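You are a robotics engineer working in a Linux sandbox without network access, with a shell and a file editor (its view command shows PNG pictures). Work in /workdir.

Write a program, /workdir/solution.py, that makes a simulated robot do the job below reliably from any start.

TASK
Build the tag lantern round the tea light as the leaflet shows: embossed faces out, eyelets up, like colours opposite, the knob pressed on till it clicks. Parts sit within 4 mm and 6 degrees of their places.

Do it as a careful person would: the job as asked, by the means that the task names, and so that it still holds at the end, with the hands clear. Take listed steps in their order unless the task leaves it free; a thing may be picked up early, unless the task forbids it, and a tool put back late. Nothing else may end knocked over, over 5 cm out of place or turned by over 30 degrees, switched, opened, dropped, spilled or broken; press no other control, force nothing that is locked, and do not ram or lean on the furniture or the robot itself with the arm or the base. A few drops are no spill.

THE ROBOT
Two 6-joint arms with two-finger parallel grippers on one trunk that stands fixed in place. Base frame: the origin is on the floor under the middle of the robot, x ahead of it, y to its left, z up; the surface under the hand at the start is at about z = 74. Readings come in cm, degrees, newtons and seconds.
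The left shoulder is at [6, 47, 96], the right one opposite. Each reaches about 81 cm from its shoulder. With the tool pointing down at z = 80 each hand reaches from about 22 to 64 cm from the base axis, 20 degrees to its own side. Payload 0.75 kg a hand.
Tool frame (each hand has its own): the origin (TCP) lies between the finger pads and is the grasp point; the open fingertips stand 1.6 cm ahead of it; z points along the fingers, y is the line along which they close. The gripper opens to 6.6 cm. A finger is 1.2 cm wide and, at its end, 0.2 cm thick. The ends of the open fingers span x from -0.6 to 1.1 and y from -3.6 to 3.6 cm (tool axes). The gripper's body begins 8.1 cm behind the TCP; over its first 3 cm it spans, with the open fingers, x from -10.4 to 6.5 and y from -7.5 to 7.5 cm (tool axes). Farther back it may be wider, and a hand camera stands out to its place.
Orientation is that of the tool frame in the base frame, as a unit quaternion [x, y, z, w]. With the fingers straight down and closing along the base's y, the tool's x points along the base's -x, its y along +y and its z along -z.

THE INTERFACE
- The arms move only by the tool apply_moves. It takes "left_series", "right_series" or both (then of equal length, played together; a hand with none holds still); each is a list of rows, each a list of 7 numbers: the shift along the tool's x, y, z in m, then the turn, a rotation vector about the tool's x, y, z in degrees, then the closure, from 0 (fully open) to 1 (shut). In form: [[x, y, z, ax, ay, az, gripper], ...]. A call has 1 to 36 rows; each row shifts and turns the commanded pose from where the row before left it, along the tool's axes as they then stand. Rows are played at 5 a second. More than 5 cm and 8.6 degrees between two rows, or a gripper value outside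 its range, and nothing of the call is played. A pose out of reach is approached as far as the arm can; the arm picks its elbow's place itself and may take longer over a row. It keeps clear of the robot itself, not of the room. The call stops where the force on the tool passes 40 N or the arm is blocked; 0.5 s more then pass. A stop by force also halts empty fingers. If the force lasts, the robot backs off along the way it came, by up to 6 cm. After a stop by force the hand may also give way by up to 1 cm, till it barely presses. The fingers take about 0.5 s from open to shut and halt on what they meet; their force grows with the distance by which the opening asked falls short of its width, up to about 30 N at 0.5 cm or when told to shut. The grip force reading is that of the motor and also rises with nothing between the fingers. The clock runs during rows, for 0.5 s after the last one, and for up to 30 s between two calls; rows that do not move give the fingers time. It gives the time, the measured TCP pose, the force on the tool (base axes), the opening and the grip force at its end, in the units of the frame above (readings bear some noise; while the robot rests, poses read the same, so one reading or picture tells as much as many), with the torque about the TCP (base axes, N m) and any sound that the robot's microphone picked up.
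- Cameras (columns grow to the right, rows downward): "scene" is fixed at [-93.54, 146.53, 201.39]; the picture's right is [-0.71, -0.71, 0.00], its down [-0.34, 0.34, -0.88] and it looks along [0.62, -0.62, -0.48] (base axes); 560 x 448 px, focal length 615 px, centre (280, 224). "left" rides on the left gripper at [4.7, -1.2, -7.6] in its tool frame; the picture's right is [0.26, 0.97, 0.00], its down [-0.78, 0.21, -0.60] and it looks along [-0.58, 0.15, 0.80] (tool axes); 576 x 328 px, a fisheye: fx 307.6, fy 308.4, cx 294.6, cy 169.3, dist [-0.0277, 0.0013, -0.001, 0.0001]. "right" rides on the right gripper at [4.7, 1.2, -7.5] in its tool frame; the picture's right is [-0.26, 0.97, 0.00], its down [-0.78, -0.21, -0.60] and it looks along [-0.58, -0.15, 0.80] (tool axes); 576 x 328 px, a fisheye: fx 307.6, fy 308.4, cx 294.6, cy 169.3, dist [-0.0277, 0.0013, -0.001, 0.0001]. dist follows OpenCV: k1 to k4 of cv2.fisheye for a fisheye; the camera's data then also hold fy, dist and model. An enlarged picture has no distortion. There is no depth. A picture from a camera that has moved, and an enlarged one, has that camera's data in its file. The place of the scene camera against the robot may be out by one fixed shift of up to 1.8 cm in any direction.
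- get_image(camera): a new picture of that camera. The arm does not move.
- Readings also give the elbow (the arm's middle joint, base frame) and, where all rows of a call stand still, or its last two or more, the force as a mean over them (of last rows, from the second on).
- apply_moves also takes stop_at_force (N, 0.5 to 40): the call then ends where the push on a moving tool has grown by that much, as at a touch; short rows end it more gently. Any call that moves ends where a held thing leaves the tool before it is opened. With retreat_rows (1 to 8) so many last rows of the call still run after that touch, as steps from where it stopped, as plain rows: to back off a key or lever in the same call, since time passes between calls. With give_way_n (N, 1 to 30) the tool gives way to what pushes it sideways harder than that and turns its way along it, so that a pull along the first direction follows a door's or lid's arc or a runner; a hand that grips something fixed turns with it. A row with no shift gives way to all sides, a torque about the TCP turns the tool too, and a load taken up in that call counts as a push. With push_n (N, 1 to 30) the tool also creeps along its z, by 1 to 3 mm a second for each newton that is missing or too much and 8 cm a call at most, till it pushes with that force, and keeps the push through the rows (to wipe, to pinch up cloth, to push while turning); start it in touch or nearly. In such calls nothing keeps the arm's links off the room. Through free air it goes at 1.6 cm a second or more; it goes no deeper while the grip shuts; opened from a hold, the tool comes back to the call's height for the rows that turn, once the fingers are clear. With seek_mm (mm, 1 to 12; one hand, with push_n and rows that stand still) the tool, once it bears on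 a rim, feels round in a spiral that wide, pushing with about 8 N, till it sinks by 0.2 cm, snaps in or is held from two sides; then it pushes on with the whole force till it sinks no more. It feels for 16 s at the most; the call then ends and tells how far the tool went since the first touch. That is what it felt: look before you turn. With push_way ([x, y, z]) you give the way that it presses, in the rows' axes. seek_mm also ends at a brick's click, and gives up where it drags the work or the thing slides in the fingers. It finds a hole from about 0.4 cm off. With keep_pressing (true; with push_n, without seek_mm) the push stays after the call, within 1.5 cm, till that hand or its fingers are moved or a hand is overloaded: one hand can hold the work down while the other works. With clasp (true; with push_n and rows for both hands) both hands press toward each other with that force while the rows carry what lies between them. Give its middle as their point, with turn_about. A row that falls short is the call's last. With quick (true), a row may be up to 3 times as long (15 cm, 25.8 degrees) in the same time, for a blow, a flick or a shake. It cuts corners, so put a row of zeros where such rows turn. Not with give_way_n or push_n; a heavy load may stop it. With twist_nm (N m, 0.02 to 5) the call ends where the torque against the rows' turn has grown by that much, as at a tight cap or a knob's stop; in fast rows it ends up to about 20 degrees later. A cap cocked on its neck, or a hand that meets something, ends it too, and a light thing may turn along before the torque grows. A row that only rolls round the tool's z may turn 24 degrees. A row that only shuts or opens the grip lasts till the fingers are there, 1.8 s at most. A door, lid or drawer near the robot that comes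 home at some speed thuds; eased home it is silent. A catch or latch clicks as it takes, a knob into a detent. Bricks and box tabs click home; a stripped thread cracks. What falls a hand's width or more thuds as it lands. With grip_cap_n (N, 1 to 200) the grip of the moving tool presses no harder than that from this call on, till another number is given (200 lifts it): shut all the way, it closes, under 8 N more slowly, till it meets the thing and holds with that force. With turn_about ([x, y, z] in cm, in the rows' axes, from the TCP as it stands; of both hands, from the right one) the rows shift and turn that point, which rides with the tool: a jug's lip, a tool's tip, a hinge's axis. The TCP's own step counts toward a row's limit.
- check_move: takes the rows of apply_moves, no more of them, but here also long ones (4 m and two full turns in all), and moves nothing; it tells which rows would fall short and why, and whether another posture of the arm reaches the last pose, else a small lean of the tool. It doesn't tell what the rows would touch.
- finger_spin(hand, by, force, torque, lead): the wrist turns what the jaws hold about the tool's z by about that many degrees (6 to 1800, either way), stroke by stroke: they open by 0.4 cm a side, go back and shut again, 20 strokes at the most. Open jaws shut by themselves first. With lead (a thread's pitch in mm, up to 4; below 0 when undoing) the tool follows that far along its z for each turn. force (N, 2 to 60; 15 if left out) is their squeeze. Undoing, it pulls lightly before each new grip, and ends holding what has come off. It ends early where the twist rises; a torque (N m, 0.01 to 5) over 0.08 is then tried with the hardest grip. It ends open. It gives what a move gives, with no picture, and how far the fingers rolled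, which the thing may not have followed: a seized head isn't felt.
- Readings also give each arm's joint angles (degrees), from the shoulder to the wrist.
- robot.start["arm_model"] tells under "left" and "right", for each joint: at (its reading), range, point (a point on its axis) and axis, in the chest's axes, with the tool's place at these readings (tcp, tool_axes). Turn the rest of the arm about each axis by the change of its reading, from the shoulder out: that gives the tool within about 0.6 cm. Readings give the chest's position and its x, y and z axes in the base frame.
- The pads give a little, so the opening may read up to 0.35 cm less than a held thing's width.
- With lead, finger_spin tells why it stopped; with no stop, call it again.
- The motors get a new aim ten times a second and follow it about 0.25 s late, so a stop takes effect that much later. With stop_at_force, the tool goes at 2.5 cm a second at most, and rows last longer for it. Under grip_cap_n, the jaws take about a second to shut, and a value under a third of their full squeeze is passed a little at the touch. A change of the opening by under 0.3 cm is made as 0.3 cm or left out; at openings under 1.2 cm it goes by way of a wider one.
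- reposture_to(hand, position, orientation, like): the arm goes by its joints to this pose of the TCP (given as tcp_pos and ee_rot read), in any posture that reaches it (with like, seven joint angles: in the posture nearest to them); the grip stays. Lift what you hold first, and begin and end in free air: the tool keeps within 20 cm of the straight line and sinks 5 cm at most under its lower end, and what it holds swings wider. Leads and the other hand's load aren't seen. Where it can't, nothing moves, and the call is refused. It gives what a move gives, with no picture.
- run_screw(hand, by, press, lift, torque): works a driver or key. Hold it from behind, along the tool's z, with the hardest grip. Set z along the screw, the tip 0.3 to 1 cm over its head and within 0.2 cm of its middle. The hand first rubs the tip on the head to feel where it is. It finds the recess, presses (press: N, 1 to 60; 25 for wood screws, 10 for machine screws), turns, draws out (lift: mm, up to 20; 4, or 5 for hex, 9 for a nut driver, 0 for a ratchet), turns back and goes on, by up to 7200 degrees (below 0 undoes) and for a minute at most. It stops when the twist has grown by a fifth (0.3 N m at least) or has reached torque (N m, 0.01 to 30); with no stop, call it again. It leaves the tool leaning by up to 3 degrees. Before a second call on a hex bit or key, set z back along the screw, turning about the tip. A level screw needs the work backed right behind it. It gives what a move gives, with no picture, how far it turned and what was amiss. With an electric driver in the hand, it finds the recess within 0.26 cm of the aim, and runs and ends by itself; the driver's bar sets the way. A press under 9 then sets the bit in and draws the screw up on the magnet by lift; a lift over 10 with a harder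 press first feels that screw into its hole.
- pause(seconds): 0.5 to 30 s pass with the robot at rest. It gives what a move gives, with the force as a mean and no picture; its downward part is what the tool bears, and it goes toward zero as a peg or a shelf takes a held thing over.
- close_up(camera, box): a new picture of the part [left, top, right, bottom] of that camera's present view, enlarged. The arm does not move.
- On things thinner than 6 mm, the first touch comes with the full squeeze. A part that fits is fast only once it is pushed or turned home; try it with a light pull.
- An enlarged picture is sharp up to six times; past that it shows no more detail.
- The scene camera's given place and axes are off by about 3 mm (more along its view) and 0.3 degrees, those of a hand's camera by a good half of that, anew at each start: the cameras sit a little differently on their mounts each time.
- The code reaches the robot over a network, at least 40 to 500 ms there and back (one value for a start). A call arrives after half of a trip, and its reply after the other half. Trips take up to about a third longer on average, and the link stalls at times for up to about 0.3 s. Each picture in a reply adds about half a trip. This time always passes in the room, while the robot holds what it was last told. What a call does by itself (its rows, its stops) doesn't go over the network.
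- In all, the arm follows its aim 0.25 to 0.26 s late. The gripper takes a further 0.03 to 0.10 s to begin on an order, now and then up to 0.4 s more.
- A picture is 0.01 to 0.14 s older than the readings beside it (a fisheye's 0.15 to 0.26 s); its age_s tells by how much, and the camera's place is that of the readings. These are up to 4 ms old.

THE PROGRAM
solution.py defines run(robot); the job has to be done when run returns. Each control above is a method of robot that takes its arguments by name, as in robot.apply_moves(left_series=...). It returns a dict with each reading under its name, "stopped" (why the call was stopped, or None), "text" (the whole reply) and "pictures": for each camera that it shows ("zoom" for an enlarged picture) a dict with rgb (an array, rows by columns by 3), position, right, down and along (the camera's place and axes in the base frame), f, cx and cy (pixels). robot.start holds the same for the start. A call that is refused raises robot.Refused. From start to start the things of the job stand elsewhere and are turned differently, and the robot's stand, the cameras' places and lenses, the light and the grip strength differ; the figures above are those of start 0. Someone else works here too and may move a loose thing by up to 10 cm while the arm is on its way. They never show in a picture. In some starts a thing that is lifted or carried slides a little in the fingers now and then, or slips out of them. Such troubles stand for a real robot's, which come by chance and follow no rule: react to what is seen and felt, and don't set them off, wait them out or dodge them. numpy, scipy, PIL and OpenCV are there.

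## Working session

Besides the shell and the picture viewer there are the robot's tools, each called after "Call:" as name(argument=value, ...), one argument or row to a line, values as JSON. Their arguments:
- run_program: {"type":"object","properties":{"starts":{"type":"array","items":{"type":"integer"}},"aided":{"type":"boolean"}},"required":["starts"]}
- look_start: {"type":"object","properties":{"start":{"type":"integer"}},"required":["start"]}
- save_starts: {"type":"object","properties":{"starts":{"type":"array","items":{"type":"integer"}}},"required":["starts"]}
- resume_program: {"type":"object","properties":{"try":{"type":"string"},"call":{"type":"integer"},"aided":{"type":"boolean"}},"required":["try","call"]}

Start 0 reads:
time_s: 0.0
left_tcp_pos: [37.98, 63.67, 94.6]
left_ee_rot: [-0.002, 1.0, -0.006, -0.011]
left_contact_force: [0.3, 0.3, -0.3]
left_ft_torque: [0.0, 0.02, -0.03]
left_opening: 6.59
left_grasp_force: 0.0
left_joint angles: [-27.5, 5.1, 0.0, 105.9, 0.0, 70.5, -27.3]
left_elbow: [13.59, 51.01, 125.32]
right_tcp_pos: [32.96, -25.73, 106.76]
right_ee_rot: [-0.002, 1.0, -0.005, -0.008]
right_contact_force: [-0.4, -0.5, -0.7]
right_ft_torque: [-0.02, 0.0, 0.0]
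right_opening: 6.59
right_grasp_force: 0.0
right_joint angles: [38.2, -2.4, 0.0, 91.4, 0.1, 92.1, 38.0]
right_elbow: [9.69, -44.09, 126.22]
chest position: [0.01, 0.01, 96.01]
chest axes: [[1.0, 0.0004, 0.0], [-0.0004, 1.0, 0.0], [0.0, 0.0, 1.0]]
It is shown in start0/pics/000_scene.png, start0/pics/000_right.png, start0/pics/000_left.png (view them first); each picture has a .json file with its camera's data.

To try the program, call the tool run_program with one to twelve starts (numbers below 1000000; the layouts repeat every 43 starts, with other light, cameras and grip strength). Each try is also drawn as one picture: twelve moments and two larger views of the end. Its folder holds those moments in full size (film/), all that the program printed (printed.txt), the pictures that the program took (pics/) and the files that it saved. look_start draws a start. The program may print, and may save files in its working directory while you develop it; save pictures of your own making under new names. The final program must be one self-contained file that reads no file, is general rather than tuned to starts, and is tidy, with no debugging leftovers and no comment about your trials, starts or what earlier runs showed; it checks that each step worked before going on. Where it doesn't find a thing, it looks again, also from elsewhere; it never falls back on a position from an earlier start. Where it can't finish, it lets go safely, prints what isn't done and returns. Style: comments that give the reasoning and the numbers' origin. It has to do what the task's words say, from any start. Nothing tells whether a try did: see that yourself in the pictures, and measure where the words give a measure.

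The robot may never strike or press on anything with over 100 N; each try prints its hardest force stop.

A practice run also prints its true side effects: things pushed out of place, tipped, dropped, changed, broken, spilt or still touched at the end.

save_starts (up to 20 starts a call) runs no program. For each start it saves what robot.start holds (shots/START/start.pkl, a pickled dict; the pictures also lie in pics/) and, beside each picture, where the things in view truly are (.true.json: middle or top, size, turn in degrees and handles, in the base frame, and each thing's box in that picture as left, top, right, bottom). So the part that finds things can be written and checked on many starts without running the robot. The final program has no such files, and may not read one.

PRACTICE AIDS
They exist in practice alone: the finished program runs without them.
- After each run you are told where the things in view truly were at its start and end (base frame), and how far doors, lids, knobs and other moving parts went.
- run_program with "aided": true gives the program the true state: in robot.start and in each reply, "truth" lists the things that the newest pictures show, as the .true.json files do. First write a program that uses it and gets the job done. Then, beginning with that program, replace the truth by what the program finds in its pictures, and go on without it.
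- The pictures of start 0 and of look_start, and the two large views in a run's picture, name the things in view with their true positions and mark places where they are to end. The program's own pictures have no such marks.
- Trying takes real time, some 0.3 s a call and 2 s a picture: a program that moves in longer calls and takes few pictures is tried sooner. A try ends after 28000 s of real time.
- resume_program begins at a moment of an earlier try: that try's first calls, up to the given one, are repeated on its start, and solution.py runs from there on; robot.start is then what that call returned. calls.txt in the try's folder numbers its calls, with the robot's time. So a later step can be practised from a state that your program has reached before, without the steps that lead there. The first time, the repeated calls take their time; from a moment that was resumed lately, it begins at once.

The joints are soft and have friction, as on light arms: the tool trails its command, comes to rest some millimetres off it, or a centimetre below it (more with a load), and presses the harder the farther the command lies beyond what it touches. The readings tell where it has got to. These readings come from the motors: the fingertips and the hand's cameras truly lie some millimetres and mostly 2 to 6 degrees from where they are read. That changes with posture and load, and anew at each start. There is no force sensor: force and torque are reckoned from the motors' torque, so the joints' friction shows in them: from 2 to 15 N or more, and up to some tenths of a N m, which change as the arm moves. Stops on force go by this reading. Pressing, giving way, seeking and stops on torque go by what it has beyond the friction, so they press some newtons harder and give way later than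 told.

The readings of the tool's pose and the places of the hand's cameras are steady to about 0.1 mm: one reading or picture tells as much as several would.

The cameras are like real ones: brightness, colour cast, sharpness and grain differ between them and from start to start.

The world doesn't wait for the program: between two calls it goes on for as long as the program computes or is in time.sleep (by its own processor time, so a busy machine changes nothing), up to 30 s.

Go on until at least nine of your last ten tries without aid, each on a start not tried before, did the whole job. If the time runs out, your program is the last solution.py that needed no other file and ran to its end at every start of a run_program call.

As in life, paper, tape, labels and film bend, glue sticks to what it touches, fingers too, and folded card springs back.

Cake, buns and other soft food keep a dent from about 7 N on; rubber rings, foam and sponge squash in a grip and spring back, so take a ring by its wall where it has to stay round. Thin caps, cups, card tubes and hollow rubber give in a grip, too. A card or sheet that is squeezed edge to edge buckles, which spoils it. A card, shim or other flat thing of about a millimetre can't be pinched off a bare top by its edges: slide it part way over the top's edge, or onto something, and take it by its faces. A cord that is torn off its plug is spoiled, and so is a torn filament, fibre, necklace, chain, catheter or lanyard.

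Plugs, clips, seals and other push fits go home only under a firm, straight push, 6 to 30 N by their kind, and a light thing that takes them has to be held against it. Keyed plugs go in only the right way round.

```bash
cd /workdir; ls -laR . | head -50; cat start0/pics/*.json; nproc; free -g; python3 -c "import cv2, scipy, numpy; print(cv2.__version__, scipy.__version__, numpy.__version__)"; python3 --version
```

```text
.:
total 16
drwxr-xr-x  4 agent agent 4096 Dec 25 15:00 .
drwxr-xr-x 22 root  root  4096 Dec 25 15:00 ..
drwxr-xr-x  2 agent agent 4096 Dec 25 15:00 pics
drwxr-xr-x  3 agent agent 4096 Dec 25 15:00 start0

./pics:
total 8
drwxr-xr-x 2 agent agent 4096 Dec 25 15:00 .
drwxr-xr-x 4 agent agent 4096 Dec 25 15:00 ..

./start0:
total 12
drwxr-xr-x 3 agent agent 4096 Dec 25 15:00 .
drwxr-xr-x 4 agent agent 4096 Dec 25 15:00 ..
drwxr-xr-x 2 agent agent 4096 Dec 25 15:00 pics

./start0/pics:
total 992
drwxr-xr-x 2 agent agent   4096 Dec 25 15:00 .
drwxr-xr-x 3 agent agent   4096 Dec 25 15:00 ..
-rw-r--r-- 1 agent agent    271 Jan  1  1970 000_left.json
-rw-r--r-- 1 agent agent 298530 Jan  1  1970 000_left.png
-rw-r--r-- 1 agent agent    273 Jan  1  1970 000_right.json
-rw-r--r-- 1 agent agent 303548 Jan  1  1970 000_right.png
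-rw-r--r-- 1 agent agent    198 Jan  1  1970 000_scene.json
-rw-r--r-- 1 agent agent 386652 Jan  1  1970 000_scene.png
{"position": [33.46, 62.51, 102.24], "right": [-0.2598, 0.9657, -0.0049], "down": [0.788, 0.2149, 0.577], "along": [0.5582, 0.1461, -0.8167], "f": 307.6, "cx": 294.6, "cy": 169.3, "fy": 308.4, "dist": [-0.0277, 0.0013, -0.001, 0.0001], "model": "fisheye", "age_s": 0.172}{"position": [28.37, -24.45, 114.4], "right": [0.252, 0.9677, -0.0115], "down": [0.7849, -0.1973, 0.5875], "along": [0.5662, -0.1571, -0.8092], "f": 307.6, "cx": 294.6, "cy": 169.3, "fy": 308.4, "dist": [-0.0277, 0.0013, -0.001, 0.0001], "model": "fisheye", "age_s": 0.203}{"position": [-93.54, 146.53, 201.39], "right": [-0.7068, -0.7074, 0.0], "down": [-0.339, 0.3387, -0.8777], "along": [0.6209, -0.6204, -0.4792], "f": 615.4, "cx": 280.0, "cy": 224.0, "age_s": 0.049}2
               total        used        free      shared  buff/cache   available
Mem:               3           0           3           0           0           3
Swap:              0           0           0
4.12.0 1.16.1 2.3.5
Python 3.13.15
```

View /workdir/start0/pics/000_scene.png

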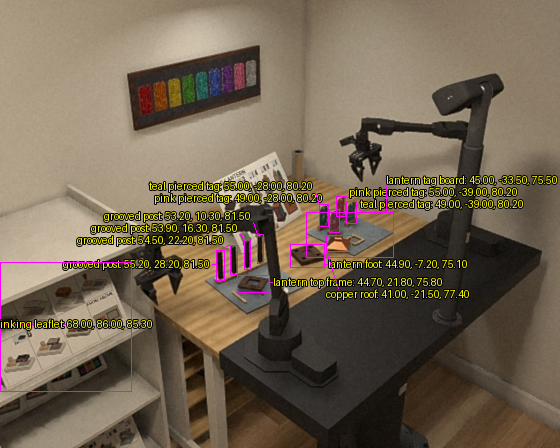

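View /workdir/start0/pics/000_right.png

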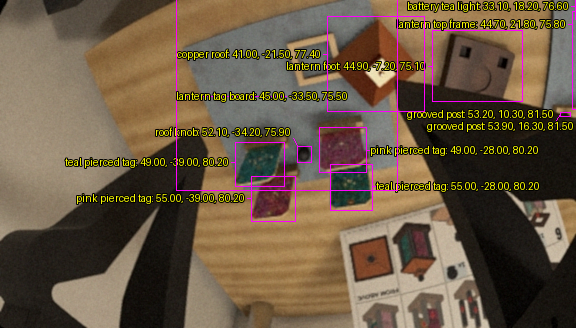

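View /workdir/start0/pics/000_left.png

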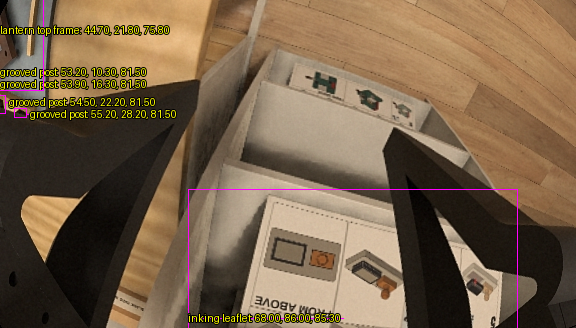

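Call:
save_starts(
  starts=[0,1,2,3,4,5,6,7,8,9,10,11,12,13,14,15,16,17,18,19],
)

```text
shots/0: start.pkl, pics/000_scene.true.json, pics/000_right.true.json, pics/000_left.true.json
shots/1: start.pkl, pics/000_scene.true.json, pics/000_right.true.json, pics/000_left.true.json
shots/2: start.pkl, pics/000_scene.true.json, pics/000_right.true.json, pics/000_left.true.json
shots/3: start.pkl, pics/000_scene.true.json, pics/000_right.true.json, pics/000_left.true.json
shots/4: start.pkl, pics/000_scene.true.json, pics/000_right.true.json, pics/000_left.true.json
shots/5: start.pkl, pics/000_scene.true.json, pics/000_right.true.json, pics/000_left.true.json
shots/6: start.pkl, pics/000_scene.true.json, pics/000_right.true.json, pics/000_left.true.json
shots/7: start.pkl, pics/000_scene.true.json, pics/000_right.true.json, pics/000_left.true.json
shots/8: start.pkl, pics/000_scene.true.json, pics/000_right.true.json, pics/000_left.true.json
shots/9: start.pkl, pics/000_scene.true.json, pics/000_right.true.json, pics/000_left.true.json
shots/10: start.pkl, pics/000_scene.true.json, pics/000_right.true.json, pics/000_left.true.json
shots/11: start.pkl, pics/000_scene.true.json, pics/000_right.true.json, pics/000_left.true.json
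shots/12: start.pkl, pics/000_scene.true.json, pics/000_right.true.json, pics/000_left.true.json
shots/13: start.pkl, pics/000_scene.true.json, pics/000_right.true.json, pics/000_left.true.json
shots/14: start.pkl, pics/000_scene.true.json, pics/000_right.true.json, pics/000_left.true.json
shots/15: start.pkl, pics/000_scene.true.json, pics/000_right.true.json, pics/000_left.true.json
shots/16: start.pkl, pics/000_scene.true.json, pics/000_right.true.json, pics/000_left.true.json
shots/17: start.pkl, pics/000_scene.true.json, pics/000_right.true.json, pics/000_left.true.json
shots/18: start.pkl, pics/000_scene.true.json, pics/000_right.true.json, pics/000_left.true.json
shots/19: start.pkl, pics/000_scene.true.json, pics/000_right.true.json, pics/000_left.true.json
```

Call:
look_start(
  start=1,
)

```text
time_s: 0.0
left_tcp_pos: [36.44, 66.48, 97.54]
left_ee_rot: [-0.002, 1.0, -0.007, -0.011]
left_contact_force: [0.6, 0.0, -0.2]
left_ft_torque: [0.03, 0.03, -0.02]
left_opening: 6.6
left_grasp_force: 0.0
left_joint angles: [-32.6, 3.5, 0.0, 102.1, 0.0, 76.0, -32.5]
left_elbow: [12.51, 51.21, 125.6]
right_tcp_pos: [40.8, -28.49, 103.02]
right_ee_rot: [-0.002, 1.0, -0.004, -0.009]
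right_contact_force: [0.4, 0.4, 1.0]
right_ft_torque: [0.0, 0.03, -0.02]
right_opening: 6.6
right_grasp_force: 0.0
right_joint angles: [28.0, 7.6, 0.0, 86.1, 0.1, 87.4, 27.8]
right_elbow: [14.69, -42.39, 124.89]
chest position: [0.0, -0.01, 96.01]
chest axes: [[1.0, 0.0, 0.0], [0.0, 1.0, 0.0], [0.0, 0.0, 1.0]]
pictures: runs/002_start1/pics/000_scene.png, runs/002_start1/pics/000_right.png, runs/002_start1/pics/000_left.png
```

```bash
cd /workdir; python3 -c "
import json,pickle
for c in ['scene','right','left']:
    d=json.load(open(f'shots/0/pics/000_{c}.true.json'))
    print(c, json.dumps(d)[:6000]); print()
s=pickle.load(open('shots/0/start.pkl','rb'))
for k,v in s.items():
    if k!='pictures': print(k, v)
print(s['pictures']['left'].keys())
"
```

```text
scene {"time_s": 0.0, "things": [{"name": "lantern foot", "centre": [44.9, -7.2, 75.1], "size": [10.0, 10.0, 2.2], "yaw": 161.0, "tilt": 0, "foot_top_z": [74.0, 76.2], "box": [290, 244, 324, 267]}, {"name": "battery tea light", "centre": [33.1, 18.2, 76.6], "size": [3.8, 3.8, 3.6], "yaw": -55.0, "tilt": 0, "foot_top_z": [74.8, 78.4]}, {"name": "grooved post", "centre": [55.2, 28.2, 81.5], "size": [1.6, 1.6, 13.4], "yaw": -96.0, "tilt": 0, "foot_top_z": [74.8, 88.2], "box": [216, 250, 224, 280]}, {"name": "grooved post", "centre": [54.5, 22.2, 81.5], "size": [1.6, 1.6, 13.4], "yaw": -96.0, "tilt": 0, "foot_top_z": [74.8, 88.2], "box": [230, 245, 237, 274]}, {"name": "grooved post", "centre": [53.9, 16.3, 81.5], "size": [1.6, 1.6, 13.4], "yaw": -96.0, "tilt": 0, "foot_top_z": [74.8, 88.2], "box": [244, 239, 250, 269]}, {"name": "grooved post", "centre": [53.2, 10.3, 81.5], "size": [1.6, 1.6, 13.4], "yaw": -96.0, "tilt": 0, "foot_top_z": [74.8, 88.2], "box": [257, 234, 263, 263]}, {"name": "pink pierced tag", "centre":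 [49.0, -28.0, 80.2], "size": [5.4, 10.8, 0.2], "yaw": -90.0, "tilt": 90, "foot_top_z": [74.8, 85.6], "box": [329, 209, 339, 232]}, {"name": "teal pierced tag", "centre": [49.0, -39.0, 80.2], "size": [5.4, 10.8, 0.2], "yaw": -90.0, "tilt": 90, "foot_top_z": [74.8, 85.6], "box": [346, 201, 356, 223]}, {"name": "pink pierced tag", "centre": [55.0, -39.0, 80.2], "size": [5.4, 10.8, 0.2], "yaw": -90.0, "tilt": 90, "foot_top_z": [74.8, 85.6], "box": [336, 196, 345, 216]}, {"name": "teal pierced tag", "centre": [55.0, -28.0, 80.2], "size": [5.4, 10.8, 0.2], "yaw": -90.0, "tilt": 90, "foot_top_z": [74.8, 85.6], "box": [319, 204, 328, 226]}, {"name": "lantern top frame", "centre": [44.7, 21.8, 75.8], "size": [9.0, 9.0, 1.0], "yaw": 118.0, "tilt": 7, "foot_top_z": [74.8, 76.9], "box": [237, 275, 269, 292]}, {"name": "copper roof", "centre": [41.0, -21.5, 77.4], "size": [8.6, 8.6, 5.2], "yaw": 121.0, "tilt": 2, "foot_top_z": [74.6, 80.3], "box": [326, 235, 351, 251]}, {"name": "roof knob", "centre": [52.1, -34.2, 75.9], "size": [2.0, 2.0, 2.2], "yaw": -27.0, "tilt": 0, "foot_top_z": [74.8, 77.0]}, {"name": "lantern tag board", "centre": [45.0, -33.5, 75.5], "size": [26.0, 26.0, 3.0], "yaw": -90.0, "tilt": 0, "foot_top_z": [74.0, 77.0], "box": [306, 212, 393, 257]}, {"name": "inking leaflet", "centre": [68.0, 86.0, 85.3], "size": [42.0, 19.3, 26.5], "yaw": -90.0, "tilt": 0, "foot_top_z": [72.0, 98.5], "box": [0, 262, 131, 391]}]}

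right {"time_s": 0.0, "things": [{"name": "lantern foot", "centre": [44.9, -7.2, 75.1], "size": [10.0, 10.0, 2.2], "yaw": 161.0, "tilt": 0, "foot_top_z": [74.0, 76.2], "box": [432, 30, 522, 101]}, {"name": "battery tea light", "centre": [33.1, 18.2, 76.6], "size": [3.8, 3.8, 3.6], "yaw": -55.0, "tilt": 0, "foot_top_z": [74.8, 78.4], "box": [575, -26, 608, 19]}, {"name": "grooved post", "centre": [55.2, 28.2, 81.5], "size": [1.6, 1.6, 13.4], "yaw": -96.0, "tilt": 0, "foot_top_z": [74.8, 88.2]}, {"name": "grooved post", "centre": [54.5, 22.2, 81.5], "size": [1.6, 1.6, 13.4], "yaw": -96.0, "tilt": 0, "foot_top_z": [74.8, 88.2]}, {"name": "grooved post", "centre": [53.9, 16.3, 81.5], "size": [1.6, 1.6, 13.4], "yaw": -96.0, "tilt": 0, "foot_top_z": [74.8, 88.2], "box": [581, 112, 588, 117]}, {"name": "grooved post", "centre": [53.2, 10.3, 81.5], "size": [1.6, 1.6, 13.4], "yaw": -96.0, "tilt": 0, "foot_top_z": [74.8, 88.2], "box": [560, 112, 570, 116]}, {"name": "pink pierced tag", "centre": [49.0, -28.0, 80.2], "size": [5.4, 10.8, 0.2], "yaw": -90.0, "tilt": 90, "foot_top_z": [74.8, 85.6], "box": [319, 127, 366, 172]}, {"name": "teal pierced tag", "centre": [49.0, -39.0, 80.2], "size": [5.4, 10.8, 0.2], "yaw": -90.0, "tilt": 90, "foot_top_z": [74.8, 85.6], "box": [235, 142, 284, 186]}, {"name": "pink pierced tag", "centre": [55.0, -39.0, 80.2], "size": [5.4, 10.8, 0.2], "yaw": -90.0, "tilt": 90, "foot_top_z": [74.8, 85.6], "box": [251, 176, 295, 221]}, {"name": "teal pierced tag", "centre": [55.0, -28.0, 80.2], "size": [5.4, 10.8, 0.2], "yaw": -90.0, "tilt": 90, "foot_top_z": [74.8, 85.6], "box": [330, 164, 372, 210]}, {"name": "lantern top frame", "centre": [44.7, 21.8, 75.8], "size": [9.0, 9.0, 1.0], "yaw": 118.0, "tilt": 7, "foot_top_z": [74.8, 76.9], "box": [572, 11, 628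, 109]}, {"name": "copper roof", "centre": [41.0, -21.5, 77.4], "size": [8.6, 8.6, 5.2], "yaw": 121.0, "tilt": 2, "foot_top_z": [74.6, 80.3], "box": [327, 16, 424, 111]}, {"name": "roof knob", "centre": [52.1, -34.2, 75.9], "size": [2.0, 2.0, 2.2], "yaw": -27.0, "tilt": 0, "foot_top_z": [74.8, 77.0], "box": [297, 146, 311, 162]}, {"name": "lantern tag board", "centre": [45.0, -33.5, 75.5], "size": [26.0, 26.0, 3.0], "yaw": -90.0, "tilt": 0, "foot_top_z": [74.0, 77.0], "box": [176, -3, 397, 190]}, {"name": "inking leaflet", "centre": [68.0, 86.0, 85.3], "size": [42.0, 19.3, 26.5], "yaw": -90.0, "tilt": 0, "foot_top_z": [72.0, 98.5]}]}

left {"time_s": 0.0, "things": [{"name": "lantern foot", "centre": [44.9, -7.2, 75.1], "size": [10.0, 10.0, 2.2], "yaw": 161.0, "tilt": 0, "foot_top_z": [74.0, 76.2]}, {"name": "battery tea light", "centre": [33.1, 18.2, 76.6], "size": [3.8, 3.8, 3.6], "yaw": -55.0, "tilt": 0, "foot_top_z": [74.8, 78.4]}, {"name": "grooved post", "centre": [55.2, 28.2, 81.5], "size": [1.6, 1.6, 13.4], "yaw": -96.0, "tilt": 0, "foot_top_z": [74.8, 88.2], "box": [14, 108, 26, 117]}, {"name": "grooved post", "centre": [54.5, 22.2, 81.5], "size": [1.6, 1.6, 13.4], "yaw": -96.0, "tilt": 0, "foot_top_z": [74.8, 88.2], "box": [-12, 95, 5, 113]}, {"name": "grooved post", "centre": [53.9, 16.3, 81.5], "size": [1.6, 1.6, 13.4], "yaw": -96.0, "tilt": 0, "foot_top_z": [74.8, 88.2], "box": [-38, 85, -13, 109]}, {"name": "grooved post", "centre": [53.2, 10.3, 81.5], "size": [1.6, 1.6, 13.4], "yaw": -96.0, "tilt": 0, "foot_top_z": [74.8, 88.2], "box": [-36, 77, -28, 94]}, {"name": "pink pierced tag", "centre": [49.0, -28.0, 80.2], "size": [5.4, 10.8, 0.2], "yaw": -90.0, "tilt": 90, "foot_top_z": [74.8, 85.6]}, {"name": "teal pierced tag", "centre": [49.0, -39.0, 80.2], "size":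 [5.4, 10.8, 0.2], "yaw": -90.0, "tilt": 90, "foot_top_z": [74.8, 85.6]}, {"name": "pink pierced tag", "centre": [55.0, -39.0, 80.2], "size": [5.4, 10.8, 0.2], "yaw": -90.0, "tilt": 90, "foot_top_z": [74.8, 85.6]}, {"name": "teal pierced tag", "centre": [55.0, -28.0, 80.2], "size": [5.4, 10.8, 0.2], "yaw": -90.0, "tilt": 90, "foot_top_z": [74.8, 85.6]}, {"name": "lantern top frame", "centre": [44.7, 21.8, 75.8], "size": [9.0, 9.0, 1.0], "yaw": 118.0, "tilt": 7, "foot_top_z": [74.8, 76.9], "box": [-36, -28, 43, 90]}, {"name": "copper roof", "centre": [41.0, -21.5, 77.4], "size": [8.6, 8.6, 5.2], "yaw": 121.0, "tilt": 2, "foot_top_z": [74.6, 80.3]}, {"name": "roof knob", "centre": [52.1, -34.2, 75.9], "size": [2.0, 2.0, 2.2], "yaw": -27.0, "tilt": 0, "foot_top_z": [74.8, 77.0]}, {"name": "lantern tag board", "centre": [45.0, -33.5, 75.5], "size": [26.0, 26.0, 3.0], "yaw": -90.0, "tilt": 0, "foot_top_z": [74.0, 77.0]}, {"name": "inking leaflet", "centre": [68.0, 86.0, 85.3], "size": [42.0, 19.3, 26.5], "yaw": -90.0, "tilt": 0, "foot_top_z": [72.0, 98.5], "box": [188, 189, 517, 442]}]}

stopped None
text time_s: 0.0
left_tcp_pos: [37.98, 63.67, 94.6]
left_ee_rot: [-0.002, 1.0, -0.006, -0.011]
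left_contact_force: [0.3, 0.3, -0.3]
left_ft_torque: [0.0, 0.02, -0.03]
left_opening: 6.59
left_grasp_force: 0.0
left_joint angles: [-27.5, 5.1, 0.0, 105.9, 0.0, 70.5, -27.3]
left_elbow: [13.59, 51.01, 125.32]
right_tcp_pos: [32.96, -25.73, 106.76]
right_ee_rot: [-0.002, 1.0, -0.005, -0.008]
right_contact_force: [-0.4, -0.5, -0.7]
right_ft_torque: [-0.02, 0.0, 0.0]
right_opening: 6.59
right_grasp_force: 0.0
right_joint angles: [38.2, -2.4, 0.0, 91.4, 0.1, 92.1, 38.0]
right_elbow: [9.69, -44.09, 126.22]
chest position: [0.01, 0.01, 96.01]
chest axes: [[1.0, 0.0004, 0.0], [-0.0004, 1.0, 0.0], [0.0, 0.0, 1.0]]
time_s 0.0
left_tcp_pos [37.98, 63.67, 94.6]
left_ee_rot [-0.002, 1.0, -0.006, -0.011]
left_contact_force [0.3, 0.3, -0.3]
left_ft_torque [0.0, 0.02, -0.03]
left_opening 6.59
left_grasp_force 0.0
left_joint angles [-27.5, 5.1, 0.0, 105.9, 0.0, 70.5, -27.3]
left_elbow [13.59, 51.01, 125.32]
right_tcp_pos [32.96, -25.73, 106.76]
right_ee_rot [-0.002, 1.0, -0.005, -0.008]
right_contact_force [-0.4, -0.5, -0.7]
right_ft_torque [-0.02, 0.0, 0.0]
right_opening 6.59
right_grasp_force 0.0
right_joint angles [38.2, -2.4, 0.0, 91.4, 0.1, 92.1, 38.0]
right_elbow [9.69, -44.09, 126.22]
chest position [0.01, 0.01, 96.01]
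chest axes [[1.0, 0.0004, 0.0], [-0.0004, 1.0, 0.0], [0.0, 0.0, 1.0]]
arm_model {'left': {'at': [-27.46, 5.13, 0.0, 105.95, 0.0, 70.48, -27.34], 'range': [[-175.0, 175.0], [-104.0, 70.0], [0.0, 0.0], [2.0, 178.0], [-175.0, 175.0], [-105.0, 126.0], [-175.0, 175.0]], 'point': [[6.0, 47.0, -4.81], [6.0, 47.0, 0.0], [6.0, 47.0, 0.0], [13.64, 50.97, 29.35], [30.2, 59.58, 22.15], [38.48, 63.88, 18.56], [38.23, 63.75, 8.09]], 'axis': [[0.0, 0.0, -1.0], [-0.4612, 0.8873, 0.0], [0.0, 0.0, 0.0], [-0.4612, 0.8873, 0.0], [-0.8279, -0.4303, 0.3597], [-0.4612, 0.8873, 0.0], [0.0242, 0.0126, 0.9996]], 'slides': [False, False, False, False, False, False, False], 'tcp': [38.01, 63.63, -1.41], 'tool_axes': [[-0.9997, -0.0028, 0.0235], [-0.0031, 0.9999, -0.0125], [-0.0234, -0.0126, -0.9996]]}, 'right': {'at': [38.2, -2.41, 0.0, 91.42, 0.12, 92.06, 37.99], 'range': [[-175.0, 175.0], [-104.0, 70.0], [0.0, 0.0], [2.0, 178.0], [-175.0, 175.0], [-105.0, 126.0], [-175.0, 175.0]], 'point': [[6.0, -47.0, -4.8], [6.0, -47.0, 0.0], [6.0, -47.0, 0.0], [9.68, -44.1, 30.22], [25.4, -31.73, 30.57], [33.26, -25.55, 30.74], [33.09, -25.65, 20.27]], 'axis': [[0.0, 0.0, 1.0], [-0.6185, 0.7858, 0.0], [0.0, 0.0, 0.0], [-0.6185, 0.7858, 0.0], [0.7857, 0.6184, 0.0173], [-0.6185, 0.7858, 0.002], [-0.0159, -0.0099, -0.9998]], 'slides': [False, False, False, False, False, False, False], 'tcp': [32.95, -25.75, 10.77], 'tool_axes': [[-0.9999, -0.003, 0.0151], [-0.0031, 0.9999, -0.0099], [-0.0151, -0.0099, -0.9998]]}}
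dict_keys(['position', 'right', 'down', 'along', 'f', 'cx', 'cy', 'fy', 'dist', 'model', 'age_s', 'rgb'])
```

View /workdir/runs/002_start1/pics/000_scene.png

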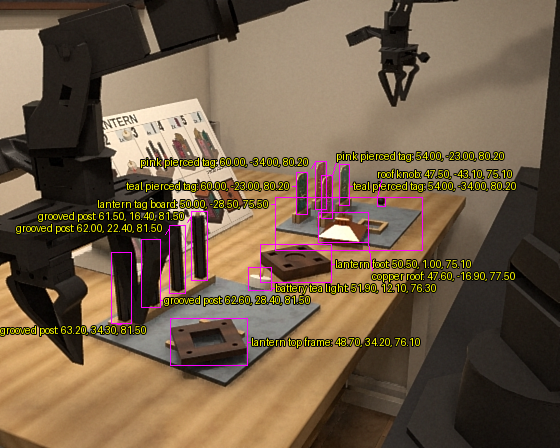

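View /workdir/runs/002_start1/pics/000_right.png

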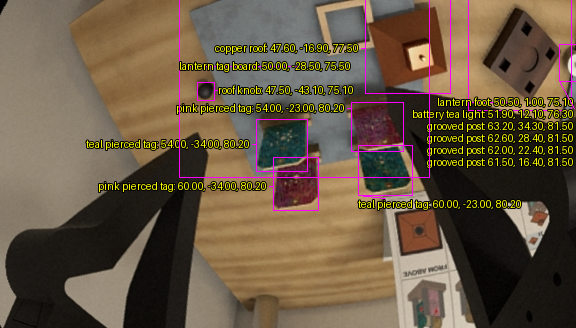

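Call:
save_starts(
  starts=[20,21,22,23,24,25,26,27,28,29,30,31],
)

```text
shots/20: start.pkl, pics/000_scene.true.json, pics/000_right.true.json, pics/000_left.true.json
shots/21: start.pkl, pics/000_scene.true.json, pics/000_right.true.json, pics/000_left.true.json
shots/22: start.pkl, pics/000_scene.true.json, pics/000_right.true.json, pics/000_left.true.json
shots/23: start.pkl, pics/000_scene.true.json, pics/000_right.true.json, pics/000_left.true.json
shots/24: start.pkl, pics/000_scene.true.json, pics/000_right.true.json, pics/000_left.true.json
shots/25: start.pkl, pics/000_scene.true.json, pics/000_right.true.json, pics/000_left.true.json
shots/26: start.pkl, pics/000_scene.true.json, pics/000_right.true.json, pics/000_left.true.json
shots/27: start.pkl, pics/000_scene.true.json, pics/000_right.true.json, pics/000_left.true.json
shots/28: start.pkl, pics/000_scene.true.json, pics/000_right.true.json, pics/000_left.true.json
shots/29: start.pkl, pics/000_scene.true.json, pics/000_right.true.json, pics/000_left.true.json
shots/30: start.pkl, pics/000_scene.true.json, pics/000_right.true.json, pics/000_left.true.json
shots/31: start.pkl, pics/000_scene.true.json, pics/000_right.true.json, pics/000_left.true.json
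```

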